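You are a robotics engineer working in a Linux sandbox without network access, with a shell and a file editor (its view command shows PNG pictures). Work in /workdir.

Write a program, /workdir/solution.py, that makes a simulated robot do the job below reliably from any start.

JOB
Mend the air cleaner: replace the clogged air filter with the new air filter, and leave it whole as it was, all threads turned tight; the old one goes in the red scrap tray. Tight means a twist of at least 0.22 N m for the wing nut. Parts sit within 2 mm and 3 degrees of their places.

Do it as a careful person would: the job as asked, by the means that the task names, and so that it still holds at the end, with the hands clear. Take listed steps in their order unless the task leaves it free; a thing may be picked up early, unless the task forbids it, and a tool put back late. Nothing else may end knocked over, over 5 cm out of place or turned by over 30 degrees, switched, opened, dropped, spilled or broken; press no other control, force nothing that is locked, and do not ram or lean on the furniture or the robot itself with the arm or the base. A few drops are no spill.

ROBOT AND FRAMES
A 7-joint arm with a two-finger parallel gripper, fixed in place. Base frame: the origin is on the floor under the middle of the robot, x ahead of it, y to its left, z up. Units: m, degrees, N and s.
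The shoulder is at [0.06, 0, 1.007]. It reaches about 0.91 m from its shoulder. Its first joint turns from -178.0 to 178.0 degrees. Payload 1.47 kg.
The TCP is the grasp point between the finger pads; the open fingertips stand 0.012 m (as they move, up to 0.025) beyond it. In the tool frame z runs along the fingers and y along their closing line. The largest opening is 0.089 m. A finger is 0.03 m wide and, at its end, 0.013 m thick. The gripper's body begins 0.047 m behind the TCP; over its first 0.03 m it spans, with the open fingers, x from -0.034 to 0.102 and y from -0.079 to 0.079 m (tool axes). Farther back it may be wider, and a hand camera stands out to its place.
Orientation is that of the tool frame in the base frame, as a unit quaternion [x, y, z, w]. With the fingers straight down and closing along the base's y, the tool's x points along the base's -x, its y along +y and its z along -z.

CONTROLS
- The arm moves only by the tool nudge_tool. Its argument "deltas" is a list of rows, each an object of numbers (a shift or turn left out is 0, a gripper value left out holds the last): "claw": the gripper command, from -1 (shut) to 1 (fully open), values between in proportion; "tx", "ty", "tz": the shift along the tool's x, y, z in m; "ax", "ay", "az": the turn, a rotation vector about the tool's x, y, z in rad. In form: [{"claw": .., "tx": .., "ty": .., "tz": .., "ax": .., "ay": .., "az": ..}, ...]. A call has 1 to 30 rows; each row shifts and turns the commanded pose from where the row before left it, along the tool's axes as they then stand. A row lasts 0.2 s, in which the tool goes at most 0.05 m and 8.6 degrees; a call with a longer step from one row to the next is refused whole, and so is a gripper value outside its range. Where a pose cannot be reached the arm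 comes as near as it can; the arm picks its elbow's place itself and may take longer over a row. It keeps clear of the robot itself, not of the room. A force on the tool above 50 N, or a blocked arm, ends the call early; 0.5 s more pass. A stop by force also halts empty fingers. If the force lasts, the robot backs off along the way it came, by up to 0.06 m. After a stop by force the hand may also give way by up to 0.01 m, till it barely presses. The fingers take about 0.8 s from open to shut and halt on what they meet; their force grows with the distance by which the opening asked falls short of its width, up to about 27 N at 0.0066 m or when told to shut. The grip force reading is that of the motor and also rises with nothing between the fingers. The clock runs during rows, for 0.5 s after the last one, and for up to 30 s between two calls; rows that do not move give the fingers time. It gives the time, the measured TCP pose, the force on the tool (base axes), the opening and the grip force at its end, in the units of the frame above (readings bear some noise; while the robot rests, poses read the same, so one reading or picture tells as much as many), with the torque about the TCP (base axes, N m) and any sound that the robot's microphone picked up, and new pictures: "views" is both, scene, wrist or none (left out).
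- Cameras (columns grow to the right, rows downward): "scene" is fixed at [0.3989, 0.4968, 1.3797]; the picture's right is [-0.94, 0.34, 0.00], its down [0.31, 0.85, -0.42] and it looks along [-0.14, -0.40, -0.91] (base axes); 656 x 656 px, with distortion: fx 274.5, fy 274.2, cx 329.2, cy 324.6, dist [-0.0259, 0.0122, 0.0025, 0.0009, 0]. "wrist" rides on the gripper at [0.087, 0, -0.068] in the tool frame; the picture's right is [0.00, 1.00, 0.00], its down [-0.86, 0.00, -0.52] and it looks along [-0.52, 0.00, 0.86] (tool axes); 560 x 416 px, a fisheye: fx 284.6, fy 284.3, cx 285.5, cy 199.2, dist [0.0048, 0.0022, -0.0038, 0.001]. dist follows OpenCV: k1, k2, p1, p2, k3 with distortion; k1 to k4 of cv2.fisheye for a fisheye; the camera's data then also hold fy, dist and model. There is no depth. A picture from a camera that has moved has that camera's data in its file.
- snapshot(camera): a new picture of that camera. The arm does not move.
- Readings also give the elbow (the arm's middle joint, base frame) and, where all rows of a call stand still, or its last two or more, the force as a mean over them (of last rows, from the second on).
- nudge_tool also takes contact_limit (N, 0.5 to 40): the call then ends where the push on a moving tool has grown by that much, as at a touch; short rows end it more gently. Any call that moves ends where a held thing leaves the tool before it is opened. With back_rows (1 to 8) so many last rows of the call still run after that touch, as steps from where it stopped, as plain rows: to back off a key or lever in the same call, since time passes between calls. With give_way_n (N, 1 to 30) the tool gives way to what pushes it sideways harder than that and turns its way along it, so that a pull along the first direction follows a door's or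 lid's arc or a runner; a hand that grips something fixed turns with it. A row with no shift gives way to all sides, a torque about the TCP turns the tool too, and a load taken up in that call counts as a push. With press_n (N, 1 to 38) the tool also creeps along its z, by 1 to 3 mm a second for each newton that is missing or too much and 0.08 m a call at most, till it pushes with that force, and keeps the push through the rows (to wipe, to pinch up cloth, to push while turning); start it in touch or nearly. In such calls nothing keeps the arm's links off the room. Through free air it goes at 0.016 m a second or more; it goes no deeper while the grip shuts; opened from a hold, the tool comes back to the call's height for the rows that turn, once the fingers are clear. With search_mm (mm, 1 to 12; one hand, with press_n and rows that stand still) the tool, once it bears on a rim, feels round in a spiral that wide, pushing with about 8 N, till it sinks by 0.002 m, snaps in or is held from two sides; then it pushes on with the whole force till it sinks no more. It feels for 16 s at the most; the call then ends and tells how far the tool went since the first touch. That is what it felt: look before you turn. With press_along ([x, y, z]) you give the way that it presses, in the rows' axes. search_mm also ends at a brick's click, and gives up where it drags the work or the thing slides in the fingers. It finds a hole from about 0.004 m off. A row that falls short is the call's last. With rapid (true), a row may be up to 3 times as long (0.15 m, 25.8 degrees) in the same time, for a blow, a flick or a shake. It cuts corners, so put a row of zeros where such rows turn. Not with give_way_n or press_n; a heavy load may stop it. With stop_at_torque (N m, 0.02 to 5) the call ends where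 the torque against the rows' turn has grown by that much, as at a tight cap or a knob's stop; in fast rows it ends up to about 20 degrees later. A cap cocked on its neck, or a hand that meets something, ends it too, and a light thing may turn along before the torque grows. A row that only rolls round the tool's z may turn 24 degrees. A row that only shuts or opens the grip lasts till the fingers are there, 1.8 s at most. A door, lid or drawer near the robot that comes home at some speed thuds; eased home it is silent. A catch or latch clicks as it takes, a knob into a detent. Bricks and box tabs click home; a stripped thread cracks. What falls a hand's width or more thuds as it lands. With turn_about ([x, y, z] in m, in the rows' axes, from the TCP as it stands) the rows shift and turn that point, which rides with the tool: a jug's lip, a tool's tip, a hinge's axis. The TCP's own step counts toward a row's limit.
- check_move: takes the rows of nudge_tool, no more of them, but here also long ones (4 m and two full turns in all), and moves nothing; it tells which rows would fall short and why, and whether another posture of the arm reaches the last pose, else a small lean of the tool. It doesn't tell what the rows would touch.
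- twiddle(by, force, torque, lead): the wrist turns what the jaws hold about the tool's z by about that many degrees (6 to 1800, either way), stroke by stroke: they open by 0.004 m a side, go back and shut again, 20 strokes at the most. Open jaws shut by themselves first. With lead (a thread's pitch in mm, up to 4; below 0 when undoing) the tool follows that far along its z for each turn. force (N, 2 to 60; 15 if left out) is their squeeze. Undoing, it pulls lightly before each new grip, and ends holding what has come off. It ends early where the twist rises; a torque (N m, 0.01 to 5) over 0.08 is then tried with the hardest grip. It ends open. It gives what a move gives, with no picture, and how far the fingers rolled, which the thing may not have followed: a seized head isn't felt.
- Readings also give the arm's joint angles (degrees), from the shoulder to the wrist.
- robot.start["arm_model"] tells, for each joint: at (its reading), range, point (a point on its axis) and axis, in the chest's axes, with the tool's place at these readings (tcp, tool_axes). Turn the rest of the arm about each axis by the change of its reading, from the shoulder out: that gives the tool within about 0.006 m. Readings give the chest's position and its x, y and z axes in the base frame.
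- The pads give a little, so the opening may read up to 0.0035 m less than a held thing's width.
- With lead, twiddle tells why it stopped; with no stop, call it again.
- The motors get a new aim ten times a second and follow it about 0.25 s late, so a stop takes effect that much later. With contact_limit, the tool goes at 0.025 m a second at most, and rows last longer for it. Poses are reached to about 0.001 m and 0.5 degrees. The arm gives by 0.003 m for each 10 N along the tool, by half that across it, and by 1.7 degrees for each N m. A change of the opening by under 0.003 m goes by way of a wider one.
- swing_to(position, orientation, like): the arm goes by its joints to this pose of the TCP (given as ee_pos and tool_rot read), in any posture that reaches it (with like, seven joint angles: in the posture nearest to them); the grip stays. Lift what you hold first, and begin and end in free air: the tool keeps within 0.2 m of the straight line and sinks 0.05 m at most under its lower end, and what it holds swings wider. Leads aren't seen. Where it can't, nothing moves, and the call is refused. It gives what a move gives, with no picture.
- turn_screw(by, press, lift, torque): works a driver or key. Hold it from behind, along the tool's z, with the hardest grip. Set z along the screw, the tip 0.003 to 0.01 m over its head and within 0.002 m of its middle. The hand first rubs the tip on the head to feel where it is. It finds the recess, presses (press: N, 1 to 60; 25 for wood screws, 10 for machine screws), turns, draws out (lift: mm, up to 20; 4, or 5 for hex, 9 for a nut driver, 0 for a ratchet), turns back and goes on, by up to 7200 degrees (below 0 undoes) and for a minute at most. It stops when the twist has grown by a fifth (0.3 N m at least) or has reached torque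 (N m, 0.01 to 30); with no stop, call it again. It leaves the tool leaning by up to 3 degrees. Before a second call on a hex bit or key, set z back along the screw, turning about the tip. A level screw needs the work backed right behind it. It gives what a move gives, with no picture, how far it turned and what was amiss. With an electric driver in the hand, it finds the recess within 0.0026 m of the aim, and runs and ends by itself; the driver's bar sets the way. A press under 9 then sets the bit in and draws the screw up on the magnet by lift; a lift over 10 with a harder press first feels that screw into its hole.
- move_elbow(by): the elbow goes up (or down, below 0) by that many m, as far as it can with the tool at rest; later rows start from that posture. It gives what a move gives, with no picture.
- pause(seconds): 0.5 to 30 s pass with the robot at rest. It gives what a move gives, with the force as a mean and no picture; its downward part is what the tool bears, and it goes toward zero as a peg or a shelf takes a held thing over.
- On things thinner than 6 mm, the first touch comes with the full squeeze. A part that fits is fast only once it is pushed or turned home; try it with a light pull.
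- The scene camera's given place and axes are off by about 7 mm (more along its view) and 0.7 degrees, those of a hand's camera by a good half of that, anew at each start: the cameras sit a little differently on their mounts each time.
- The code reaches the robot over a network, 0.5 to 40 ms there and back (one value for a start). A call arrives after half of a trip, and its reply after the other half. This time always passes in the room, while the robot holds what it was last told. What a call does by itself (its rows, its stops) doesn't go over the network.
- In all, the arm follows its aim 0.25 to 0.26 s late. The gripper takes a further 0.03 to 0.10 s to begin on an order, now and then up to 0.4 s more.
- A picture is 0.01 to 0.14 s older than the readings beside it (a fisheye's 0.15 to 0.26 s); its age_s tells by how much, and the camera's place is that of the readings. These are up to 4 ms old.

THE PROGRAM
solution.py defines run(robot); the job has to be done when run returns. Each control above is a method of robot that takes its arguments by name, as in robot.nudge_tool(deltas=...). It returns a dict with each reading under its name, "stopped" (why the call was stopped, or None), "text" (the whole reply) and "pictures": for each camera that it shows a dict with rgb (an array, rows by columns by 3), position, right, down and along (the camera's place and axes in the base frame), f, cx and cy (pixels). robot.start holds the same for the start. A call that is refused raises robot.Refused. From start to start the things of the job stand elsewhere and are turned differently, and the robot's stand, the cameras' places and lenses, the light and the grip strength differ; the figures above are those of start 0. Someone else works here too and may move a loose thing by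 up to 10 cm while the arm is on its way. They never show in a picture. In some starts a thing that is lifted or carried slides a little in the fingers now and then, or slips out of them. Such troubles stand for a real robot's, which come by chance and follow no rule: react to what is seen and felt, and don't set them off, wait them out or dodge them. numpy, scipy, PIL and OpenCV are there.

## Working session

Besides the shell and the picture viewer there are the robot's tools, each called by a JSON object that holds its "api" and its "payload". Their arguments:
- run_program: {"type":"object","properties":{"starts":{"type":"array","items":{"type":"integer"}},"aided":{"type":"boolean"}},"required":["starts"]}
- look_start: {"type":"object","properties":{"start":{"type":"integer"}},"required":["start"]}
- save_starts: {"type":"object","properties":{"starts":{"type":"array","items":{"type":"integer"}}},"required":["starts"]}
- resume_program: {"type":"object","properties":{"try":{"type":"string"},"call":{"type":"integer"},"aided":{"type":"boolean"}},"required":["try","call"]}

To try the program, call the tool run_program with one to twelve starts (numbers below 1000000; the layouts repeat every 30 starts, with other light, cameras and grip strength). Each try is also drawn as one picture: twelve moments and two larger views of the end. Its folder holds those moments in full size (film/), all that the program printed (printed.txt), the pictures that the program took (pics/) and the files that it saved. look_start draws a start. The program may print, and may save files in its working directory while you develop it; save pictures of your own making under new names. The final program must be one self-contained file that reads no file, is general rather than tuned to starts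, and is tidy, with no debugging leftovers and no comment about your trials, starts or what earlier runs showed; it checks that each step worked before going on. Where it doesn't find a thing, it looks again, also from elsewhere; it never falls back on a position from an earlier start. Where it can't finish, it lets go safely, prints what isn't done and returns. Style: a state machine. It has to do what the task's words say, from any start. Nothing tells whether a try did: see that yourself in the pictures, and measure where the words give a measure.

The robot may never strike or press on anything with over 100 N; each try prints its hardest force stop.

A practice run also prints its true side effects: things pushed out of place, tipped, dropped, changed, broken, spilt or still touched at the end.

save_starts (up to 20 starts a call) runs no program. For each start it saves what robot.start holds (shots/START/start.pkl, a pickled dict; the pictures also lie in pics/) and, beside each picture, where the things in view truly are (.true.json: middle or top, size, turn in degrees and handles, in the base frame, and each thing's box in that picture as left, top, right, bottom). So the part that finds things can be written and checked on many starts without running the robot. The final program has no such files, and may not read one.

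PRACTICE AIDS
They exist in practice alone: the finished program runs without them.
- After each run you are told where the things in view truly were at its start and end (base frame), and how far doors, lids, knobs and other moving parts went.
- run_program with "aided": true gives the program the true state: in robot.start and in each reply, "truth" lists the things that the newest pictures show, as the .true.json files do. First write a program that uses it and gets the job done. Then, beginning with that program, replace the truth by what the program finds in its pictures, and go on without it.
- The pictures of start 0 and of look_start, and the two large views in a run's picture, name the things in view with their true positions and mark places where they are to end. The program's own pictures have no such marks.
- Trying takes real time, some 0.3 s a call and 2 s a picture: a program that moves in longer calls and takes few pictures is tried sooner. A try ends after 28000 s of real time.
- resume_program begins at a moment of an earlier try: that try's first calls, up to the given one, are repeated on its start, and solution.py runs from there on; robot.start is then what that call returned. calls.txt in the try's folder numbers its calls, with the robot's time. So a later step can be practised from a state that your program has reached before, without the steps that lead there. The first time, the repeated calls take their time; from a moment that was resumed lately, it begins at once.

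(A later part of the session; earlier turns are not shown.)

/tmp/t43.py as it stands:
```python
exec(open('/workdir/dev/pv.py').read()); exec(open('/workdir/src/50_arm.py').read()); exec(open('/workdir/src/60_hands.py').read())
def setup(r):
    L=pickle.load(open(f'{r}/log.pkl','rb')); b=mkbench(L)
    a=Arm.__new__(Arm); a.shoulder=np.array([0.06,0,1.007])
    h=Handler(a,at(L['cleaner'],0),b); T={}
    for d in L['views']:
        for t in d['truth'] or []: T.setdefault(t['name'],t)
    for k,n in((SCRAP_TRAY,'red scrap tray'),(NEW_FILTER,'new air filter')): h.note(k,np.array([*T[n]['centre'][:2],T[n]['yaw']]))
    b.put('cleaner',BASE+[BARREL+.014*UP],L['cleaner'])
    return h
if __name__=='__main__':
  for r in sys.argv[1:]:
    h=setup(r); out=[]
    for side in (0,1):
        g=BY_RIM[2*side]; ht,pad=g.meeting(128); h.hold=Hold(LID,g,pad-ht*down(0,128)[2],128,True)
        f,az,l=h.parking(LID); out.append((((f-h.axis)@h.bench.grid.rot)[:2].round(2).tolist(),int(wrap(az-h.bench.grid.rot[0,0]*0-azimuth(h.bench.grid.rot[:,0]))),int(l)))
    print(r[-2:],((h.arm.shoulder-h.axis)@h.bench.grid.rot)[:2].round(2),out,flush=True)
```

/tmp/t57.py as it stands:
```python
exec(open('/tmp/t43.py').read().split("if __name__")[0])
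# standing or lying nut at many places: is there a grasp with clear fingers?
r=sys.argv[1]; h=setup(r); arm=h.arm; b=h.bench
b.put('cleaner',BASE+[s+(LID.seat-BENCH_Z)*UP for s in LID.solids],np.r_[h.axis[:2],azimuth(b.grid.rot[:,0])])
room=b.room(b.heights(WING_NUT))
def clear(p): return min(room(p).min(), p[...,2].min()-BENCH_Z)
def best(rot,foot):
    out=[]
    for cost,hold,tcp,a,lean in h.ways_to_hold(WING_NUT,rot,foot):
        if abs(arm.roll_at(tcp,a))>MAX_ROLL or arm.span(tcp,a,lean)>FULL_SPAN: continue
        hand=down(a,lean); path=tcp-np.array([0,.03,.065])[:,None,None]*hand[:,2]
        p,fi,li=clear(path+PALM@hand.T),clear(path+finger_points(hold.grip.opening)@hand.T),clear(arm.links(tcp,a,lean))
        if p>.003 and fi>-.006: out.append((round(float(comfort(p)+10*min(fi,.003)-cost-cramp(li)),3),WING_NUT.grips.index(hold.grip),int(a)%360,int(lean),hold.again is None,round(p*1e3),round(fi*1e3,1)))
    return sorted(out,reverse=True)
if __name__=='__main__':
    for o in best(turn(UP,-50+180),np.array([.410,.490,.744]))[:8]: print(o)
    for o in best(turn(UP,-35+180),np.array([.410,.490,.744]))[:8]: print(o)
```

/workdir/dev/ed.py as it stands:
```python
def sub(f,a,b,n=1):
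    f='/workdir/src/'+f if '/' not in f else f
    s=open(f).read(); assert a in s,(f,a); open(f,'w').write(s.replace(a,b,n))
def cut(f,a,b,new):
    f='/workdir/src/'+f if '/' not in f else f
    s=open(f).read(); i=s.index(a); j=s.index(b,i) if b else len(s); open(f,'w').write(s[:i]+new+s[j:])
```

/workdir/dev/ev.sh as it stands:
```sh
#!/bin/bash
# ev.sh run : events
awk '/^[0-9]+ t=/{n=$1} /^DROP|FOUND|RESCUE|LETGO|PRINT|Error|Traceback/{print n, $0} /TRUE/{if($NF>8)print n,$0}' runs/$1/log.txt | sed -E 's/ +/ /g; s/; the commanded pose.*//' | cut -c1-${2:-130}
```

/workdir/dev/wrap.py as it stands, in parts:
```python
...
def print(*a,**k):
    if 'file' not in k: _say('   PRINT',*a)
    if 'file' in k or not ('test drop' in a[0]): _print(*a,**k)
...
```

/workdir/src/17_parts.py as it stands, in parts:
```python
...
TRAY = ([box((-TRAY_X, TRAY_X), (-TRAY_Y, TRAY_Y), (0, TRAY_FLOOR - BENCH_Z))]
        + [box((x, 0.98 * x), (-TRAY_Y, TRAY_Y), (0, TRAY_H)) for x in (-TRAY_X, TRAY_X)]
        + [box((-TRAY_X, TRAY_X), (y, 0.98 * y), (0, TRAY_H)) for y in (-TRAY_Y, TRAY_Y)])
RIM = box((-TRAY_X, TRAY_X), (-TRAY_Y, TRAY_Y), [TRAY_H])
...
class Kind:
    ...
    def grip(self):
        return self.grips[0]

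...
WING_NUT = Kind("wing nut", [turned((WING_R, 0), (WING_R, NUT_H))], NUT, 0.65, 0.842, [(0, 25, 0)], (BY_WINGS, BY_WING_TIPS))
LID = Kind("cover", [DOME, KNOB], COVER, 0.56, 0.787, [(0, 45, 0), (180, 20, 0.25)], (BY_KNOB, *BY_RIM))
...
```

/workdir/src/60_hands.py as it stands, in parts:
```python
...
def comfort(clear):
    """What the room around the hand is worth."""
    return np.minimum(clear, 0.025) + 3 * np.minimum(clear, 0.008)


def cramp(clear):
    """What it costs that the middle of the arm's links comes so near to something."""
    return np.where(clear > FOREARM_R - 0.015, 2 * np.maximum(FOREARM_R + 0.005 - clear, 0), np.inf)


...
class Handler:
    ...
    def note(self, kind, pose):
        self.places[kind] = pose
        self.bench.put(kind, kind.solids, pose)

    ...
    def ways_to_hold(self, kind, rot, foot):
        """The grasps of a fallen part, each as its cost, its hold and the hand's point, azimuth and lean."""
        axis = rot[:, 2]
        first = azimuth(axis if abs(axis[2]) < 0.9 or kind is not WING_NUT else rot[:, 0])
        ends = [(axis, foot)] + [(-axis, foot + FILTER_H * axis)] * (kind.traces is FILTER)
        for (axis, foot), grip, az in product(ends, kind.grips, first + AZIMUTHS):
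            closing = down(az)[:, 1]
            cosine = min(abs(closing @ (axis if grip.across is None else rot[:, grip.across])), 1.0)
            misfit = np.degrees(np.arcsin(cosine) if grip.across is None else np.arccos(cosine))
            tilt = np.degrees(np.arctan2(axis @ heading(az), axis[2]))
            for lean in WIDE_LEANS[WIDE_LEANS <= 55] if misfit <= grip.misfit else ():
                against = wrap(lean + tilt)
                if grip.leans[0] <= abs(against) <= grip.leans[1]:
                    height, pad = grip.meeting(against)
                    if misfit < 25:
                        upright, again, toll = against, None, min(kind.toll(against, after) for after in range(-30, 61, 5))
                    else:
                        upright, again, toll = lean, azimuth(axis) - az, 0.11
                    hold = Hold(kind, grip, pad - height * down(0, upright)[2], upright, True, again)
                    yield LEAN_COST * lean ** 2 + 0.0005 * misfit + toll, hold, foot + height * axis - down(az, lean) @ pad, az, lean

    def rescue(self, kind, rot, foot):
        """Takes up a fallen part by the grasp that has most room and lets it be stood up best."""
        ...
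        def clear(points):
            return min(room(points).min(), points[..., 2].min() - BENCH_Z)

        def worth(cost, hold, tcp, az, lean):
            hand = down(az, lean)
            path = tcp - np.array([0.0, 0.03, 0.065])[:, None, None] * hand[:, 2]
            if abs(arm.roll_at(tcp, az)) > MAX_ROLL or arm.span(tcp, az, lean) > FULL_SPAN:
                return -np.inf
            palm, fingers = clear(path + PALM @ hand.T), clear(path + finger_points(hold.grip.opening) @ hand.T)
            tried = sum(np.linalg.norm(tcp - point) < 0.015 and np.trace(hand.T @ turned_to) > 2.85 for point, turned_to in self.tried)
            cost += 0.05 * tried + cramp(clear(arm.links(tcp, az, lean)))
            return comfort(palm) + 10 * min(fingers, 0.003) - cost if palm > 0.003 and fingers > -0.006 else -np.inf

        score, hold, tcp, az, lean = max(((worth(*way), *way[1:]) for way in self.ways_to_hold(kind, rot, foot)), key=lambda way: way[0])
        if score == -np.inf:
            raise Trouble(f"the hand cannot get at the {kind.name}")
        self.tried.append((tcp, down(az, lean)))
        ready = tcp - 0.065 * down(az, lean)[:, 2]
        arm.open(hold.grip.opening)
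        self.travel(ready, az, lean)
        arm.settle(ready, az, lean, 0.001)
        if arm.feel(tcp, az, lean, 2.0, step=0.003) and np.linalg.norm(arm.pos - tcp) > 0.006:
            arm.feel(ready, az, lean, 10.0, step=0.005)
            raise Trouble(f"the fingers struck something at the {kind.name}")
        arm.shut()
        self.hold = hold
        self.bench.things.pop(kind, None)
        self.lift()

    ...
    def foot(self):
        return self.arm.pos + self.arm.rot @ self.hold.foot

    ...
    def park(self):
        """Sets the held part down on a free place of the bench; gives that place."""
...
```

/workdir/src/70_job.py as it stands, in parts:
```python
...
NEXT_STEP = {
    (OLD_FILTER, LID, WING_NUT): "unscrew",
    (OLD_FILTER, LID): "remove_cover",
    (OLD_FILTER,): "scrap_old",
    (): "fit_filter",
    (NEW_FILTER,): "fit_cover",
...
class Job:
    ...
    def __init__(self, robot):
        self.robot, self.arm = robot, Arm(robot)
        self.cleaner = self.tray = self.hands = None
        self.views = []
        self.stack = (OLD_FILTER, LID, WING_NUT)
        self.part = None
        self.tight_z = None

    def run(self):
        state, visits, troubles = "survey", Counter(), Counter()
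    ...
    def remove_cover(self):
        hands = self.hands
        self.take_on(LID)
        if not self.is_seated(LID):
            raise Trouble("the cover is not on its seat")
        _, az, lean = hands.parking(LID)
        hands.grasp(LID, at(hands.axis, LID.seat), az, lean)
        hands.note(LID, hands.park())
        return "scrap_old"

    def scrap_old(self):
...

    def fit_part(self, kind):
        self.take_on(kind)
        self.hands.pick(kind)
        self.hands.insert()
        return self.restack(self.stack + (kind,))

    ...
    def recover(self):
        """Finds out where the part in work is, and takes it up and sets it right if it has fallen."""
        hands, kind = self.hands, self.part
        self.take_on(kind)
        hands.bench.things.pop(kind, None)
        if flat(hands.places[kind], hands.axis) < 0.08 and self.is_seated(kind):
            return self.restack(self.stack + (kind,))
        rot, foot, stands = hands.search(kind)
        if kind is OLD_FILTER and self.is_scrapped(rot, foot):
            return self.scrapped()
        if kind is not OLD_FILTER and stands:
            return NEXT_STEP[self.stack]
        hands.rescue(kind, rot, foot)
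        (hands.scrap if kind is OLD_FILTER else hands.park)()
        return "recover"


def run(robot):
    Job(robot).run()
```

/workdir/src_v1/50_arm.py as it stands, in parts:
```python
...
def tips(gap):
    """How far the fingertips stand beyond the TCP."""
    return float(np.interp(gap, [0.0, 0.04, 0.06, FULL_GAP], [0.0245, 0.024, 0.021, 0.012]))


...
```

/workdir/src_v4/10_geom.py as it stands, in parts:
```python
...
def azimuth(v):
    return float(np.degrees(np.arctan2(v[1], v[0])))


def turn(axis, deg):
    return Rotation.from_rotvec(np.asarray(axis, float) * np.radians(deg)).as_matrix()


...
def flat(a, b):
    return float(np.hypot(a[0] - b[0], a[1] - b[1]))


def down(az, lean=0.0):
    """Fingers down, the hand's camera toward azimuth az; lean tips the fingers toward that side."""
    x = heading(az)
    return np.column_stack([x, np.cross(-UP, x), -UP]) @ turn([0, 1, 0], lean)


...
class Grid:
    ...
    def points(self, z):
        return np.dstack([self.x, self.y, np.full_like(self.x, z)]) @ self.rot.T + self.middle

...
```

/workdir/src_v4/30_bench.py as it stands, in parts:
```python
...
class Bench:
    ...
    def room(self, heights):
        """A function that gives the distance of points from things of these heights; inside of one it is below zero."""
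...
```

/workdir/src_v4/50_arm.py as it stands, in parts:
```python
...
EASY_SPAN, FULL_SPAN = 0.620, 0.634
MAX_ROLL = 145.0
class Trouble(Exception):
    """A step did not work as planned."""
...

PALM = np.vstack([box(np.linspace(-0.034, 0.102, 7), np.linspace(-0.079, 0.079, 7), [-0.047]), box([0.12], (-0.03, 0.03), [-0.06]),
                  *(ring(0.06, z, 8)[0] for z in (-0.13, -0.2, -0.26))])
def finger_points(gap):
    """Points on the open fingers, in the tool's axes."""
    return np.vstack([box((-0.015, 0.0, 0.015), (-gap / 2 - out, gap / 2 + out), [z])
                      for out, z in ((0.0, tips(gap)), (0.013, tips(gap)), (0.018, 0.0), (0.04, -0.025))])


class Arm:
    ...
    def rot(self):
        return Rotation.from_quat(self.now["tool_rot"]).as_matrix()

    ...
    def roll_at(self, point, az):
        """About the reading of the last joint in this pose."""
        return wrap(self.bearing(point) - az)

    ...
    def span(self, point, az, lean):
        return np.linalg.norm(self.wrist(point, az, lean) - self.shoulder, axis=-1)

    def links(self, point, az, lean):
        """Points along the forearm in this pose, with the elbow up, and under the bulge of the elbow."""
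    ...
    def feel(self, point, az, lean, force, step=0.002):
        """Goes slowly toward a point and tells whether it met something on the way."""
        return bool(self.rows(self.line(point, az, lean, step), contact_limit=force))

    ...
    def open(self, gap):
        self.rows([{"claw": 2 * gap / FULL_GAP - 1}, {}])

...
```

```bash
cd /workdir; cat > /tmp/e7.py <<'E'
exec(open('/workdir/dev/ed.py').read())
f='60_hands.py'
sub('50_arm.py','''PALM = np.vstack(''','''class Cramped(Trouble):
    """The hand has no room at a fallen part."""


PALM = np.vstack(''')
sub('50_arm.py',"box((-0.015, 0.0, 0.015), (-gap","box(np.linspace(-0.015, 0.015, 5), (-gap")
sub('50_arm.py',"((0.0, tips(gap)), (0.013, tips(gap)), (0.018, 0.0), (0.04, -0.025))","((0.0, tips(gap)), (0.007, tips(gap)), (0.013, tips(gap)), (0.018, 0.0), (0.04, -0.025))")
sub('17_parts.py',"(x, 0.98 * x)","(x, 0.95 * x)"); sub('17_parts.py',"(y, 0.98 * y)","(y, 0.96 * y)")
sub(f,"""            cost += 0.05 * tried + cramp(clear(arm.links(tcp, az, lean)))
            return comfort(palm) + 10 * min(fingers, 0.003) - cost if""","""            cost += 0.05 * tried + cramp(clear(arm.links(tcp, az, lean))) + 20 * max(-fingers, 0)
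            return comfort(palm) + 10 * min(fingers, 0.003) - cost if""")
sub(f,'raise Trouble(f"the hand cannot get at the {kind.name}")','raise Cramped(f"the hand cannot get at the {kind.name}")')
sub(f,"""            arm.feel(ready, az, lean, 10.0, step=0.005)
            raise Trouble(""","""            arm.feel(ready, az, lean, 10.0, step=0.005)
            raise Cramped(""")
j='70_job.py'
sub(j,"        self.tight_z = None\n","        self.tight_z = None\n        self.nut_left = False   # it has fallen beside the cleaner and waits until the cover is off\n")
sub(j,"""        hands.note(LID, hands.park())
        return "scrap_old"
""","""        hands.note(LID, hands.park())
        return NEXT_STEP[self.stack]
""")
sub(j,"""    def fit_part(self, kind):
""","""    def fit_part(self, kind):
        if self.nut_left:
            self.part, self.nut_left = WING_NUT, False
            return "recover"
""")
sub(j,"""        hands.rescue(kind, rot, foot)
""","""        try:
            hands.rescue(kind, rot, foot)
        except Cramped:
            if LID not in self.stack or flat(foot, hands.axis) > 0.14 or foot[2] > LID.seat:
                raise
            hands.note(kind, at(foot, 0))
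            self.nut_left = True
            return "remove_cover"
""")
E
python3 /tmp/e7.py; sed -i 's/10\*min(fi,.003)-cost/10*min(fi,.003)-20*max(-fi,0)-cost/' /tmp/t57.py; python3 /tmp/t57.py runs/037_start95 | head -20; (python3 /tmp/t58.py runs/036_start95) & python3 /tmp/t58.py runs/036_start94; wait
```

```text
(-0.024, 0, 130, -5, True, 48, np.float64(-2.4))
(-0.025, 0, 130, 10, True, 39, np.float64(-2.4))
(-0.026, 0, 130, 0, True, 46, np.float64(-2.5))
(-0.027, 0, 130, 5, True, 42, np.float64(-2.5))
(-0.028, 0, 130, -10, True, 40, np.float64(-2.5))
(-0.031, 0, 310, 15, True, 28, np.float64(-2.5))
(-0.031, 0, 130, 15, True, 36, np.float64(-2.5))
(-0.031, 0, 130, -15, True, 31, np.float64(-2.5))
(-0.025, 0, 145, 5, True, 47, np.float64(-2.5))
(-0.026, 0, 145, 0, True, 51, np.float64(-2.5))
(-0.027, 0, 145, -5, True, 49, np.float64(-2.5))
(-0.028, 0, 145, 10, True, 44, np.float64(-2.5))
(-0.028, 0, 145, -10, True, 43, np.float64(-2.5))
(-0.03, 0, 145, 15, True, 41, np.float64(-2.5))
(-0.031, 0, 325, 15, True, 29, np.float64(-2.5))
(-0.031, 0, 145, -15, True, 36, np.float64(-2.5))
t95 {('plate', 0): '+++++++-----xxx', ('tray', 0): '++++++++++++ooo', ('near', 0): '++++++++++++++o', ('plate', 1): '+++---oxxxxxxxx', ('tray', 1): '++++++oooooxxxx', ('near', 1): '++++++++-oxxxxx'}
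t94 {('plate', 0): '++++++++++--oxx', ('tray', 0): '++++++++++++++o', ('near', 0): '+++++++++++---x', ('plate', 1): '+++++--ooxxxxxx', ('tray', 1): '++++++ooooooxxx', ('near', 1): '+++++++-------o'}
```

```bash
cd /workdir; cat > /tmp/e8.py <<'E'
exec(open('/workdir/dev/ed.py').read())
f='60_hands.py'
sub(f,"""                    yield LEAN_COST * lean ** 2 + 0.0005 * misfit + toll, hold, foot + height * axis - down(az, lean) @ pad, az, lean
""","""                    cost, tcp = LEAN_COST * lean ** 2 + 0.0005 * misfit + toll, foot + height * axis - down(az, lean) @ pad
                    for aside in (0.0, -0.004, 0.004):
                        yield cost + 3 * abs(aside), hold, tcp + aside * closing, az, lean
""")
E
python3 /tmp/e8.py; time python3 /tmp/t57.py runs/037_start95 | head -20; (python3 /tmp/t58.py runs/036_start95) & python3 /tmp/t58.py runs/036_start94; wait
```

```text
(-0.024, 0, 130, -5, True, 48, np.float64(-2.4))
(-0.025, 0, 130, 10, True, 39, np.float64(-2.4))
(-0.026, 0, 130, 0, True, 46, np.float64(-2.5))
(-0.027, 0, 130, 5, True, 42, np.float64(-2.5))
(-0.028, 0, 130, -10, True, 40, np.float64(-2.5))
(-0.031, 0, 310, 15, True, 28, np.float64(-2.5))
(-0.031, 0, 130, 15, True, 36, np.float64(-2.5))
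(-0.031, 0, 130, -15, True, 31, np.float64(-2.5))
(-0.025, 0, 145, 5, True, 47, np.float64(-2.5))
(-0.026, 0, 145, 0, True, 51, np.float64(-2.5))
(-0.027, 0, 145, -5, True, 49, np.float64(-2.5))
(-0.028, 0, 145, 10, True, 44, np.float64(-2.5))
(-0.028, 0, 145, -10, True, 43, np.float64(-2.5))
(-0.03, 0, 145, 15, True, 41, np.float64(-2.5))
(-0.031, 0, 325, 15, True, 29, np.float64(-2.5))
(-0.031, 0, 145, -15, True, 36, np.float64(-2.5))
t95 {('plate', 0): '+++++++-----oxx', ('tray', 0): '++++++++++++ooo', ('near', 0): '+++++++++++++oo', ('plate', 1): '+++++--ooxxxxxx', ('tray', 1): '+++++++oooooxxx', ('near', 1): '++++++++oxxxxxx'}
t94 {('plate', 0): '++++++++++--oxx', ('tray', 0): '++++++++++++++o', ('near', 0): '+++++++++++---x', ('plate', 1): '++++++++--oooxx', ('tray', 1): '++++++oooooooox', ('near', 1): '++++++++------o'}
real	0m10.731s
user	0m10.415s
sys	0m0.381s
```

```bash
cd /workdir; grep -n "aside in" -B8 -A32 src/60_hands.py
```

```text
279-                if grip.leans[0] <= abs(against) <= grip.leans[1]:
280-                    height, pad = grip.meeting(against)
281-                    if misfit < 25:
282-                        upright, again, toll = against, None, min(kind.toll(against, after) for after in range(-30, 61, 5))
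283-                    else:
284-                        upright, again, toll = lean, azimuth(axis) - az, 0.11
285-                    hold = Hold(kind, grip, pad - height * down(0, upright)[2], upright, True, again)
286-                    cost, tcp = LEAN_COST * lean ** 2 + 0.0005 * misfit + toll, foot + height * axis - down(az, lean) @ pad
287:                    for aside in (0.0, -0.004, 0.004):
288-                        yield cost + 3 * abs(aside), hold, tcp + aside * closing, az, lean
289-
290-    def rescue(self, kind, rot, foot):
291-        """Takes up a fallen part by the grasp that has most room and lets it be stood up best."""
292-        arm, room = self.arm, self.bench.room(self.bench.heights(kind))
293-
294-        def clear(points):
295-            return min(room(points).min(), points[..., 2].min() - BENCH_Z)
296-
297-        def worth(cost, hold, tcp, az, lean):
298-            hand = down(az, lean)
299-            path = tcp - np.array([0.0, 0.03, 0.065])[:, None, None] * hand[:, 2]
300-            if abs(arm.roll_at(tcp, az)) > MAX_ROLL or arm.span(tcp, az, lean) > FULL_SPAN:
301-                return -np.inf
302-            palm, fingers = clear(path + PALM @ hand.T), clear(path + finger_points(hold.grip.opening) @ hand.T)
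303-            tried = sum(np.linalg.norm(tcp - point) < 0.015 and np.trace(hand.T @ turned_to) > 2.85 for point, turned_to in self.tried)
304-            cost += 0.05 * tried + cramp(clear(arm.links(tcp, az, lean))) + 20 * max(-fingers, 0)
305-            return comfort(palm) + 10 * min(fingers, 0.003) - cost if palm > 0.003 and fingers > -0.006 else -np.inf
306-
307-        score, hold, tcp, az, lean = max(((worth(*way), *way[1:]) for way in self.ways_to_hold(kind, rot, foot)), key=lambda way: way[0])
308-        if score == -np.inf:
309-            raise Cramped(f"the hand cannot get at the {kind.name}")
310-        self.tried.append((tcp, down(az, lean)))
311-        ready = tcp - 0.065 * down(az, lean)[:, 2]
312-        arm.open(hold.grip.opening)
313-        self.travel(ready, az, lean)
314-        arm.settle(ready, az, lean, 0.001)
315-        if arm.feel(tcp, az, lean, 2.0, step=0.003) and np.linalg.norm(arm.pos - tcp) > 0.006:
316-            arm.feel(ready, az, lean, 10.0, step=0.005)
317-            raise Cramped(f"the fingers struck something at the {kind.name}")
318-        arm.shut()
319-        self.hold = hold
```

```bash
cd /workdir; cat > /tmp/e9.py <<'E'
exec(open('/workdir/dev/ed.py').read())
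f='60_hands.py'
cut(f,"        def clear(points):","        score, hold, tcp, az, lean = max(",'''        def clear(points):
            return np.minimum(room(points), points[..., 2] - BENCH_Z)

        def worth(cost, hold, tcp, az, lean):
            hand = down(az, lean)
            path = tcp - np.array([0.0, 0.03, 0.065])[:, None, None] * hand[:, 2]
            if abs(arm.roll_at(tcp, az)) > MAX_ROLL or arm.span(tcp, az, lean) > FULL_SPAN:
                return -np.inf
            palm, fingers = clear(path + PALM @ hand.T).min(), clear(path + finger_points(hold.grip.opening) @ hand.T)
            if palm < 0.003 or fingers.min() < -0.006:
                return -np.inf
            tried = sum(np.linalg.norm(tcp - point) < 0.015 and np.trace(hand.T @ turned_to) > 2.85 for point, turned_to in self.tried)
            cost += 0.05 * tried + cramp(clear(arm.links(tcp, az, lean)).min()) + 4 * np.maximum(-fingers, 0).sum()
            return comfort(palm) + 10 * min(fingers.min(), 0.003) - cost

''')
E
python3 /tmp/e9.py; cat > /tmp/t59.py <<'E'
exec(open('/tmp/t43.py').read().split("if __name__")[0])
h=setup('runs/037_start95'); b=h.bench
b.put('cleaner',BASE+[s+(LID.seat-BENCH_Z)*UP for s in LID.solids],np.r_[h.axis[:2],azimuth(b.grid.rot[:,0])])
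class Stop(Exception): pass
def op(g): raise Stop
h.arm.open=op; foot=np.array([.410,.490,.744])
for k in range(5):
    t0=time.time()
    try: h.rescue(WING_NUT,turn(UP,135),foot)
    except Stop: p,R=h.tried[-1]; print((R.T@(p-foot)*1e3).round(1),round(azimuth(R[:,1])+90),round(np.degrees(np.arcsin(R[2,0]))),round(time.time()-t0,1))
E
python3 /tmp/t59.py; dev/mki.sh 5 "{('wing nut',False):(0.0,0.15),('wing nut',True):(0.01,0.07)}"
```

```text
[  3.6   4.  -36. ] 135 5 4.5
[ 14.9   4.  -36.1] 120 25 2.9
[-11.    0.  -36.4] 120 -15 2.7
[  7.3   4.  -36.5] -45 10 3.1
[-10.1  -4.  -33. ] 45 -15 4.5
```

{"api": "run_program", "payload": {"starts": [106,107,108,109,110,111,96,98,100,101], "aided": true}}

```text
start 106: the program ran to its end; ended at 768 s after 442 calls; force stops 0; side effects: none; picture: runs/039_start106/film.png
truly, at the start (base frame, m): new air filter middle [0.776, 0.123, 0.775], turned -172.0 degrees; air cleaner cover middle [0.668, 0.202, 0.814], turned 135.0 degrees; wing nut middle [0.668, 0.202, 0.851], turned 135.0 degrees; scrap top [0.543, 0.362, 0.744], turned 123.0 degrees; air cleaner leaflet middle [0.453, 0.096, 0.873], turned 132.0 degrees
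truly, at the end (base frame, m): air cleaner cover middle [0.669, 0.202, 0.814], turned 139.0 degrees; wing nut middle [0.668, 0.202, 0.851], turned -73.0 degrees; clogged air filter middle [0.538, 0.363, 0.779], turned 135.0 degrees; air cleaner leaflet middle [0.453, 0.096, 0.873], turned 132.0 degrees; red scrap tray middle [0.543, 0.362, 0.756], turned 123.0 degrees
start_nut: the wing nut is not in the fingers
The air cleaner is mended.

start 107: the program ran to its end; ended at 2279 s after 1275 calls; force stops 0; side effects: none; picture: runs/039_start107/film.png
truly, at the start (base frame, m): new air filter middle [0.385, 0.587, 0.775], turned 12.0 degrees; air cleaner cover middle [0.435, 0.38, 0.814], turned -90.0 degrees; wing nut middle [0.435, 0.38, 0.851], turned -90.0 degrees; scrap top [0.426, 0.178, 0.744], turned -96.0 degrees; red scrap tray middle [0.426, 0.178, 0.756], turned -96.0 degrees; air cleaner leaflet middle [0.67, 0.381, 0.873], turned -89.0 degrees
truly, at the end (base frame, m): new air filter middle [0.441, 0.377, 0.793], turned 94.0 degrees; air cleaner cover middle [0.461, 0.365, 0.823], turned -82.0 degrees; wing nut middle [0.312, 0.348, 0.749], turned -36.0 degrees; clogged air filter middle [0.424, 0.174, 0.779], turned -105.0 degrees; scrap top [0.426, 0.178, 0.744], turned -96.0 degrees; air cleaner leaflet middle [0.67, 0.381, 0.873], turned -89.0 degrees; red scrap tray middle [0.426, 0.178, 0.756], turned -96.0 degrees; oil plunger middle [0.37, 0.744, 0.756], turned -90.0 degrees; short socket wrench middle [0.5, 0.77, 0.807], turned 0.0 degrees
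fit_filter: the new filter does not stay in place
start_nut: the fingers struck something at the wing nut
start_nut: the wing nut does not take the thread
start_nut: the wing nut does not take the thread
start_nut: the wing nut does not take the thread
start_nut: the wing nut does not take the thread
park: the wing nut is not in the fingers
start_nut: the wing nut does not take the thread
start_nut: a part slipped out of the fingers
recover: the arm fell short of its aim
recover: the arm fell short of its aim
recover: the arm fell short of its aim
recover: the arm fell short of its aim
recover: the arm fell short of its aim
recover: the arm fell short of its aim
recover: the arm fell short of its aim
recover: the arm fell short of its aim
Not done: stopped at the step 'recover'. On the cleaner: new filter, cover.

start 108: the program ran to its end; ended at 810 s after 459 calls; force stops 0; side effects: none; picture: runs/039_start108/film.png
truly, at the start (base frame, m): new air filter middle [0.439, 0.531, 0.775], turned 166.0 degrees; air cleaner cover middle [0.435, 0.28, 0.814], turned -90.0 degrees; wing nut middle [0.435, 0.28, 0.851], turned -90.0 degrees; scrap top [0.453, 0.074, 0.744], turned -82.0 degrees; red scrap tray middle [0.453, 0.074, 0.756], turned -82.0 degrees
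truly, at the end (base frame, m): air cleaner cover middle [0.436, 0.28, 0.814], turned -82.0 degrees; wing nut middle [0.435, 0.28, 0.851], turned -57.0 degrees; clogged air filter middle [0.452, 0.075, 0.779], turned 165.0 degrees; scrap top [0.453, 0.074, 0.744], turned -82.0 degrees; air cleaner leaflet middle [0.67, 0.277, 0.873], turned -88.0 degrees; red scrap tray middle [0.453, 0.074, 0.756], turned -82.0 degrees; short socket wrench middle [0.5, 0.67, 0.807], turned 0.0 degrees; oil plunger middle [0.37, 0.644, 0.756], turned -90.0 degrees; rotor screw middle [0.37, 0.682, 0.755], turned -90.0 degrees
The air cleaner is mended.

start 109: the program ran to its end; ended at 4260 s after 2391 calls; force stops 0; side effects: none; picture: runs/039_start109/film.png
truly, at the start (base frame, m): new air filter middle [0.678, -0.25, 0.775], turned 22.0 degrees; air cleaner cover middle [0.506, -0.463, 0.814], turned -135.0 degrees; wing nut middle [0.506, -0.463, 0.851], turned -135.0 degrees; scrap top [0.381, -0.592, 0.744], turned -133.0 degrees
truly, at the end (base frame, m): new air filter middle [0.506, -0.463, 0.789], turned 25.0 degrees; air cleaner cover middle [0.514, -0.474, 0.825], turned 62.0 degrees; wing nut middle [0.603, -0.334, 0.749], turned 150.0 degrees; clogged air filter middle [0.384, -0.594, 0.779], turned -135.0 degrees; scrap top [0.381, -0.592, 0.744], turned -133.0 degrees; short socket wrench middle [0.827, -0.233, 0.807], turned -45.0 degrees; oil plunger middle [0.717, -0.16, 0.756], turned -135.0 degrees; rotor screw middle [0.744, -0.133, 0.755], turned -135.0 degrees; air cleaner leaflet middle [0.667, -0.617, 0.873], turned -137.0 degrees; rotor screw middle [0.769, -0.107, 0.755], turned -135.0 degrees; rotor screw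 middle [0.795, -0.082, 0.755], turned -135.0 degrees; red scrap tray middle [0.381, -0.592, 0.756], turned -133.0 degrees
start_nut: the wing nut does not stay in place
start_nut: the wing nut does not take the thread
start_nut: a part slipped out of the fingers
start_nut: the wing nut does not take the thread
park: a part slipped out of the fingers
start_nut: the wing nut does not take the thread
park: a part slipped out of the fingers
start_nut: the fingers struck something at the wing nut
start_nut: the arm fell short of its aim
park: a part slipped out of the fingers
start_nut: a part slipped out of the fingers
start_nut: the wing nut does not take the thread
park: a part slipped out of the fingers
start_nut: the wing nut does not take the thread
start_nut: a part slipped out of the fingers
start_nut: the arm fell short of its aim
start_nut: the wing nut does not stay in place
start_nut: the wing nut does not take the thread
start_nut: the wing nut does not take the thread
start_nut: the arm fell short of its aim
_lift2: the arm fell short of its aim
start_nut: the wing nut does not take the thread
Not done: stopped at the step 'recover'. On the cleaner: new filter, cover.

start 110: the program ran to its end; ended at 1979 s after 1025 calls; force stops 0; side effects: none; picture: runs/039_start110/film.png
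truly, at the start (base frame, m): new air filter middle [0.594, -0.424, 0.775], turned 137.0 degrees; air cleaner cover middle [0.615, -0.28, 0.814], turned 90.0 degrees; wing nut middle [0.615, -0.28, 0.851], turned 90.0 degrees; scrap top [0.655, -0.105, 0.744], turned 97.0 degrees; air cleaner leaflet middle [0.394, -0.211, 0.873], turned 92.0 degrees; red scrap tray middle [0.655, -0.105, 0.756], turned 97.0 degrees
truly, at the end (base frame, m): air cleaner cover middle [0.615, -0.281, 0.815], turned 91.0 degrees; wing nut middle [0.621, -0.183, 0.749], turned -2.0 degrees; clogged air filter middle [0.654, -0.102, 0.779], turned 90.0 degrees; scrap top [0.655, -0.104, 0.744], turned 97.0 degrees; red scrap tray middle [0.655, -0.104, 0.756], turned 97.0 degrees; air cleaner leaflet middle [0.394, -0.211, 0.873], turned 92.0 degrees
start_nut: the fingers struck something at the wing nut
start_nut: the fingers struck something at the wing nut
start_nut: the fingers struck something at the wing nut
start_nut: the fingers struck something at the wing nut
start_nut: the fingers struck something at the wing nut
start_nut: the fingers struck something at the wing nut
start_nut: the fingers struck something at the wing nut
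fit_cover: the fingers did not close on the cover
start_nut: the fingers struck something at the wing nut
Not done: stopped at the step 'recover'. On the cleaner: new filter, cover.

start 111: the program ran to its end; ended at 706 s after 421 calls; force stops 0; side effects: none; picture: runs/039_start111/film.png
truly, at the start (base frame, m): new air filter middle [0.166, 0.662, 0.775], turned -118.0 degrees; air cleaner cover middle [0.393, 0.505, 0.814], turned -45.0 degrees; wing nut middle [0.393, 0.505, 0.851], turned -45.0 degrees; scrap top [0.526, 0.391, 0.744], turned -34.0 degrees; oil plunger middle [0.089, 0.717, 0.756], turned -45.0 degrees
truly, at the end (base frame, m): air cleaner cover middle [0.393, 0.505, 0.814], turned -45.0 degrees; wing nut middle [0.393, 0.505, 0.851], turned -38.0 degrees; clogged air filter middle [0.528, 0.385, 0.779], turned -45.0 degrees; scrap top [0.526, 0.391, 0.744], turned -34.0 degrees; air cleaner leaflet middle [0.598, 0.622, 0.873], turned -43.0 degrees; red scrap tray middle [0.526, 0.391, 0.756], turned -34.0 degrees; short socket wrench middle [0.163, 0.827, 0.807], turned 45.0 degrees; oil plunger middle [0.089, 0.717, 0.756], turned -45.0 degrees
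The air cleaner is mended.

start 96: the program ran to its end; ended at 1076 s after 485 calls; force stops 0; side effects: none; picture: runs/039_start96/film.png
truly, at the start (base frame, m): new air filter middle [0.769, 0.02, 0.775], turned 178.0 degrees; air cleaner cover middle [0.704, 0.166, 0.814], turned 135.0 degrees; wing nut middle [0.704, 0.166, 0.851], turned 135.0 degrees; scrap top [0.583, 0.284, 0.744], turned 122.0 degrees; air cleaner leaflet middle [0.562, -0.017, 0.873], turned 135.0 degrees
truly, at the end (base frame, m): new air filter middle [0.704, 0.166, 0.789], turned 178.0 degrees; air cleaner cover middle [0.845, 0.094, 0.768], turned 136.0 degrees; wing nut middle [0.654, 0.242, 0.747], turned -141.0 degrees; clogged air filter middle [0.582, 0.284, 0.779], turned 150.0 degrees; scrap top [0.583, 0.284, 0.744], turned 122.0 degrees; red scrap tray middle [0.583, 0.284, 0.756], turned 122.0 degrees; air cleaner leaflet middle [0.562, -0.017, 0.873], turned 135.0 degrees
recover: the fingers struck something at the wing nut
recover: the fingers struck something at the wing nut
recover: the fingers struck something at the wing nut
recover: the fingers struck something at the wing nut
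recover: the fingers struck something at the wing nut
recover: the fingers struck something at the wing nut
recover: the fingers struck something at the wing nut
recover: the fingers struck something at the wing nut
Not done: stopped at the step 'recover'. On the cleaner: new filter.

start 98: the program ran to its end; ended at 1787 s after 938 calls; force stops 0; side effects: none; picture: runs/039_start98/film.png
truly, at the start (base frame, m): new air filter middle [0.115, -0.68, 0.775], turned 25.0 degrees; air cleaner cover middle [0.272, -0.598, 0.814], turned 45.0 degrees; scrap top [0.401, -0.449, 0.744], turned 61.0 degrees; air cleaner leaflet middle [0.111, -0.429, 0.873], turned 46.0 degrees; red scrap tray middle [0.401, -0.449, 0.756], turned 61.0 degrees
truly, at the end (base frame, m): air cleaner cover middle [0.272, -0.597, 0.815], turned 39.0 degrees; wing nut middle [0.394, -0.535, 0.749], turned 168.0 degrees; clogged air filter middle [0.401, -0.449, 0.779], turned 45.0 degrees; scrap top [0.401, -0.449, 0.744], turned 62.0 degrees; red scrap tray middle [0.401, -0.449, 0.756], turned 62.0 degrees; air cleaner leaflet middle [0.111, -0.429, 0.873], turned 46.0 degrees
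start_nut: the fingers struck something at the wing nut
start_nut: the fingers struck something at the wing nut
start_nut: the fingers struck something at the wing nut
start_nut: the fingers struck something at the wing nut
start_nut: the fingers struck something at the wing nut
start_nut: the fingers struck something at the wing nut
start_nut: the fingers struck something at the wing nut
start_nut: the fingers struck something at the wing nut
Not done: stopped at the step 'recover'. On the cleaner: new filter, cover.

start 100: the program ran to its end; ended at 1184 s after 539 calls; force stops 0; side effects: none; picture: runs/039_start100/film.png
truly, at the start (base frame, m): new air filter middle [0.783, 0.119, 0.775], turned -130.0 degrees; air cleaner cover middle [0.668, 0.202, 0.814], turned 135.0 degrees; wing nut middle [0.668, 0.202, 0.851], turned 135.0 degrees; scrap top [0.537, 0.325, 0.744], turned 146.0 degrees; air cleaner leaflet middle [0.491, 0.051, 0.873], turned 137.0 degrees
truly, at the end (base frame, m): new air filter middle [0.668, 0.202, 0.789], turned -132.0 degrees; air cleaner cover middle [0.719, 0.055, 0.768], turned 136.0 degrees; wing nut middle [0.589, 0.261, 0.747], turned -120.0 degrees; clogged air filter middle [0.533, 0.327, 0.779], turned 179.0 degrees; red scrap tray middle [0.537, 0.325, 0.756], turned 146.0 degrees; air cleaner leaflet middle [0.491, 0.051, 0.873], turned 137.0 degrees
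recover: the fingers struck something at the wing nut
recover: the fingers struck something at the wing nut
recover: the fingers struck something at the wing nut
recover: the fingers struck something at the wing nut
recover: the fingers struck something at the wing nut
recover: the fingers struck something at the wing nut
recover: the fingers struck something at the wing nut
recover: the fingers struck something at the wing nut
Not done: stopped at the step 'recover'. On the cleaner: new filter.

start 101: the program ran to its end; ended at 1412 s after 709 calls; force stops 0; side effects: none; picture: runs/039_start101/film.png
truly, at the start (base frame, m): new air filter middle [0.401, 0.614, 0.775], turned -28.0 degrees; air cleaner cover middle [0.23, 0.615, 0.814], turned 180.0 degrees; wing nut middle [0.23, 0.615, 0.851], turned 180.0 degrees; scrap top [0.051, 0.606, 0.744], turned -175.0 degrees; air cleaner leaflet middle [0.23, 0.374, 0.873], turned 180.0 degrees
truly, at the end (base frame, m): air cleaner cover middle [0.23, 0.614, 0.814], turned 174.0 degrees; wing nut middle [0.23, 0.615, 0.851], turned 146.0 degrees; clogged air filter middle [0.047, 0.608, 0.779], turned -165.0 degrees; scrap top [0.051, 0.606, 0.744], turned -175.0 degrees; air cleaner leaflet middle [0.23, 0.374, 0.873], turned 180.0 degrees; red scrap tray middle [0.051, 0.606, 0.756], turned -175.0 degrees; short socket wrench middle [0.62, 0.55, 0.807], turned -90.0 degrees; oil plunger middle [0.594, 0.68, 0.756], turned 180.0 degrees
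fit_cover: a part slipped out of the fingers
start_nut: the wing nut does not stay in place
recover: a part slipped out of the fingers
recover: something is in the hand's way
The air cleaner is mended.
```

```bash
cd /workdir; for s in 107 109; do echo == $s; grep -nE "TRUE air cleaner cover|TRUE new air" runs/039_start$s/log.txt | head -14; dev/ev.sh 039_start$s 130 | head -22; done; for s in 110 98 96 100 101; do echo == $s; dev/ev.sh 039_start$s 130 | head -18; done
```

```text
== 107
4:   TRUE new air filter [385 587 775] yaw 12.0 tilt 0
5:   TRUE air cleaner cover [435 380 814] yaw -90.0 tilt 0
138:   TRUE air cleaner cover [435 380 815] yaw -90.0 tilt 0
196:   TRUE air cleaner cover [476 529 768] yaw -90.0 tilt 0
321:   TRUE new air filter [336 519 775] yaw 110.0 tilt 0
390:   TRUE new air filter [435 380 789] yaw 111.0 tilt 0
523:   TRUE air cleaner cover [444 373 834] yaw -93.0 tilt 24
603:   TRUE air cleaner cover [446 372 835] yaw -94.0 tilt 27
625:   TRUE air cleaner cover [430 366 833] yaw -97.0 tilt 24
644:   TRUE air cleaner cover [420 381 833] yaw -98.0 tilt 24
663:   TRUE air cleaner cover [420 380 833] yaw -110.0 tilt 24
682:   TRUE air cleaner cover [422 387 833] yaw -112.0 tilt 24
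724:   TRUE air cleaner cover [436 395 833] yaw -114.0 tilt 24
742:   TRUE new air filter [436 381 790] yaw 110.0 tilt 2
117 DROP ('wing nut', False) 116
117 PRINT unscrew: test drop
205 PRINT fit_filter: the new filter does not stay in place
212 FOUND new filter [384 586 775] tilt 0 toward -38 merit 0.43 from axis 213
220 RESCUE new filter grip 0 against 0 lean 0 gap 56.8
229 LETGO lean 0 of 0
332 DROP ('wing nut', True) 58
332 PRINT start_nut: test drop
365 PRINT start_nut: the fingers struck something at the wing nut
372 TRUE air cleaner cover [444 373 834] yaw -93.0 tilt 24
376 FOUND wing nut [360 430 749] tilt 0 toward 26 merit 0.76 from axis 91
384 RESCUE wing nut grip 1 against -20 lean -20 gap 38.0
394 LETGO lean -20 of -20
424 TRUE air cleaner cover [446 372 835] yaw -94.0 tilt 27
444 TRUE air cleaner cover [430 366 833] yaw -97.0 tilt 24
461 TRUE air cleaner cover [420 381 833] yaw -98.0 tilt 24
478 TRUE air cleaner cover [420 380 833] yaw -110.0 tilt 24
495 TRUE air cleaner cover [422 387 833] yaw -112.0 tilt 24
534 TRUE air cleaner cover [436 395 833] yaw -114.0 tilt 24
548 PRINT start_nut: the wing nut does not take the thread
549 TRUE air cleaner cover [458 385 829] yaw 134.0 tilt 24
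605 TRUE air cleaner cover [458 380 828] yaw 82.0 tilt 24
== 109
4:   TRUE new air filter [678 -250 775] yaw 22.0 tilt 0
5:   TRUE air cleaner cover [506 -463 814] yaw -135.0 tilt 0
146:   TRUE air cleaner cover [506 -463 815] yaw -135.0 tilt 0
216:   TRUE air cleaner cover [569 -301 768] yaw -136.0 tilt 0
319:   TRUE new air filter [505 -463 789] yaw 22.0 tilt 0
382:   TRUE air cleaner cover [506 -463 815] yaw -137.0 tilt 0
521:   TRUE new air filter [506 -463 789] yaw 22.0 tilt 0
522:   TRUE air cleaner cover [494 -470 825] yaw -141.0 tilt 42
620:   TRUE air cleaner cover [501 -476 825] yaw -169.0 tilt 42
637:   TRUE new air filter [506 -463 789] yaw 23.0 tilt 0
638:   TRUE air cleaner cover [510 -476 825] yaw -167.0 tilt 42
655:   TRUE air cleaner cover [514 -473 826] yaw 178.0 tilt 41
674:   TRUE new air filter [505 -463 789] yaw 23.0 tilt 0
675:   TRUE air cleaner cover [516 -472 826] yaw 136.0 tilt 42
128 DROP ('wing nut', False) 60
128 PRINT unscrew: test drop
299 DROP ('wing nut', True) 67
299 PRINT start_nut: test drop
358 PRINT start_nut: the wing nut does not stay in place
375 FOUND wing nut [560 -410 749] tilt 109 toward 65 merit 0.62 from axis 76
383 RESCUE wing nut grip 1 against -10 lean -10 gap 3.1
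386 TRUE air cleaner cover [494 -470 825] yaw -141.0 tilt 42
393 LETGO lean -10 of -10
456 TRUE air cleaner cover [501 -476 825] yaw -169.0 tilt 42
471 TRUE air cleaner cover [510 -476 825] yaw -167.0 tilt 42
486 TRUE air cleaner cover [514 -473 826] yaw 178.0 tilt 41
503 TRUE air cleaner cover [516 -472 826] yaw 136.0 tilt 42
522 TRUE air cleaner cover [515 -473 826] yaw 82.0 tilt 42
541 TRUE air cleaner cover [509 -476 825] yaw 30.0 tilt 42
559 PRINT start_nut: the wing nut does not take the thread
560 TRUE air cleaner cover [495 -471 825] yaw -66.0 tilt 42
594 PRINT start_nut: a part slipped out of the fingers
655 TRUE air cleaner cover [501 -476 826] yaw -86.0 tilt 42
672 TRUE air cleaner cover [509 -476 826] yaw -108.0 tilt 42
689 TRUE air cleaner cover [515 -472 825] yaw -120.0 tilt 42
706 TRUE air cleaner cover [518 -469 825] yaw -132.0 tilt 42
== 110
123 DROP ('wing nut', False) 87
123 PRINT unscrew: test drop
270 PRINT start_nut: the fingers struck something at the wing nut
281 FOUND wing nut [621 -182 749] tilt 0 toward -118 merit 0.72 from axis 98
380 PRINT start_nut: the fingers struck something at the wing nut
391 FOUND wing nut [621 -183 749] tilt 0 toward -114 merit 0.73 from axis 98
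477 PRINT start_nut: the fingers struck something at the wing nut
488 FOUND wing nut [621 -182 749] tilt 0 toward -106 merit 0.73 from axis 98
577 PRINT start_nut: the fingers struck something at the wing nut
588 FOUND wing nut [621 -182 749] tilt 0 toward -123 merit 0.73 from axis 98
685 PRINT start_nut: the fingers struck something at the wing nut
696 FOUND wing nut [621 -183 749] tilt 0 toward 74 merit 0.72 from axis 98
782 PRINT start_nut: the fingers struck something at the wing nut
793 FOUND wing nut [621 -183 749] tilt 0 toward -117 merit 0.72 from axis 98
895 PRINT start_nut: the fingers struck something at the wing nut
906 FOUND wing nut [621 -183 749] tilt 0 toward 69 merit 0.74 from axis 98
966 PRINT fit_cover: the fingers did not close on the cover
977 FOUND cover [469 -495 768] tilt 0 toward -163 merit 0.68 from axis 260
== 98
135 DROP ('wing nut', False) 143
135 PRINT unscrew: test drop
259 PRINT start_nut: the fingers struck something at the wing nut
270 FOUND wing nut [393 -535 749] tilt 0 toward -130 merit 0.64 from axis 136
356 PRINT start_nut: the fingers struck something at the wing nut
368 FOUND wing nut [393 -535 749] tilt 0 toward 86 merit 0.63 from axis 137
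452 PRINT start_nut: the fingers struck something at the wing nut
463 FOUND wing nut [393 -535 749] tilt 0 toward -100 merit 0.65 from axis 137
545 PRINT start_nut: the fingers struck something at the wing nut
556 FOUND wing nut [393 -535 749] tilt 0 toward -76 merit 0.63 from axis 137
640 PRINT start_nut: the fingers struck something at the wing nut
651 FOUND wing nut [393 -535 749] tilt 0 toward -57 merit 0.64 from axis 136
737 PRINT start_nut: the fingers struck something at the wing nut
748 FOUND wing nut [393 -535 749] tilt 0 toward 107 merit 0.65 from axis 136
837 PRINT start_nut: the fingers struck something at the wing nut
848 FOUND wing nut [393 -535 749] tilt 0 toward 82 merit 0.64 from axis 137
935 PRINT start_nut: the fingers struck something at the wing nut
938 PRINT Not done: stopped at the step 'recover'. On the cleaner: new filter, cover.
== 96
118 DROP ('wing nut', False) 51
118 PRINT unscrew: test drop
136 FOUND wing nut [690 202 837] tilt 3 toward -24 merit 0.77 from axis 38
143 RESCUE wing nut grip 0 against 3 lean 5 gap 3.6
153 LETGO lean 5 of 3
297 DROP ('wing nut', True) 46
297 PRINT start_nut: test drop
302 TRUE wing nut [654 242 747] yaw -141.0 tilt 90
314 FOUND wing nut [654 244 747] tilt 90 toward -55 merit 0.76 from axis 92
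320 FOUND wing nut [654 243 747] tilt 90 toward -52 merit 0.69 from axis 91
355 FOUND wing nut [654 243 747] tilt 90 toward -54 merit 0.68 from axis 91
364 PRINT recover: the fingers struck something at the wing nut
375 FOUND wing nut [654 242 747] tilt 90 toward -52 merit 0.69 from axis 91
380 PRINT recover: the fingers struck something at the wing nut
389 FOUND wing nut [654 242 747] tilt 90 toward -53 merit 0.69 from axis 91
398 PRINT recover: the fingers struck something at the wing nut
407 FOUND wing nut [654 242 747] tilt 90 toward -52 merit 0.69 from axis 91
414 PRINT recover: the fingers struck something at the wing nut
== 100
135 DROP ('wing nut', False) 76
135 PRINT unscrew: test drop
138 TRUE wing nut [698 63 746] yaw 43.0 tilt 123
142 FOUND wing nut [698 63 747] tilt 125 toward -47 merit 0.84 from axis 142
149 RESCUE wing nut grip 1 against 5 lean 5 gap 14.7
159 LETGO lean 0 of 5
167 TRUE wing nut [556 471 747] yaw -159.0 tilt 90
171 FOUND wing nut [555 471 747] tilt 90 toward 112 merit 0.84 from axis 292
179 RESCUE wing nut grip 1 against 85 lean -5 gap 37.8
190 LETGO lean 55 of 85
352 DROP ('wing nut', True) 58
352 PRINT start_nut: test drop
357 TRUE wing nut [589 261 747] yaw -120.0 tilt 90
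370 FOUND wing nut [587 262 747] tilt 90 toward -29 merit 0.8 from axis 100
376 FOUND wing nut [588 261 747] tilt 90 toward -30 merit 0.75 from axis 99
408 FOUND wing nut [588 261 747] tilt 90 toward -29 merit 0.72 from axis 99
415 PRINT recover: the fingers struck something at the wing nut
424 FOUND wing nut [588 262 747] tilt 90 toward -30 merit 0.73 from axis 100
== 101
126 DROP ('wing nut', False) 75
126 PRINT unscrew: test drop
227 PRINT fit_cover: a part slipped out of the fingers
333 PRINT start_nut: the wing nut does not stay in place
350 FOUND wing nut [302 578 753] tilt 117 toward -14 merit 0.71 from axis 81
358 RESCUE wing nut grip 1 against -10 lean -11 gap 24.2
368 LETGO lean -10 of -10
379 FOUND wing nut [343 566 749] tilt 0 toward -90 merit 0.76 from axis 124
387 RESCUE wing nut grip 0 against -5 lean -5 gap 3.1
397 LETGO lean -5 of -5
430 DROP ('wing nut', True) 14
430 PRINT start_nut: test drop
434 TRUE wing nut [383 554 747] yaw -130.0 tilt 90
445 FOUND wing nut [382 554 750] tilt 155 toward 126 merit 0.72 from axis 164
451 FOUND wing nut [382 553 747] tilt 90 toward 141 merit 0.83 from axis 165
459 RESCUE wing nut grip 1 against 0 lean 0 gap 10.5
467 LETGO lean 0 of 0
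472 TRUE wing nut [446 551 747] yaw -142.0 tilt 90
```

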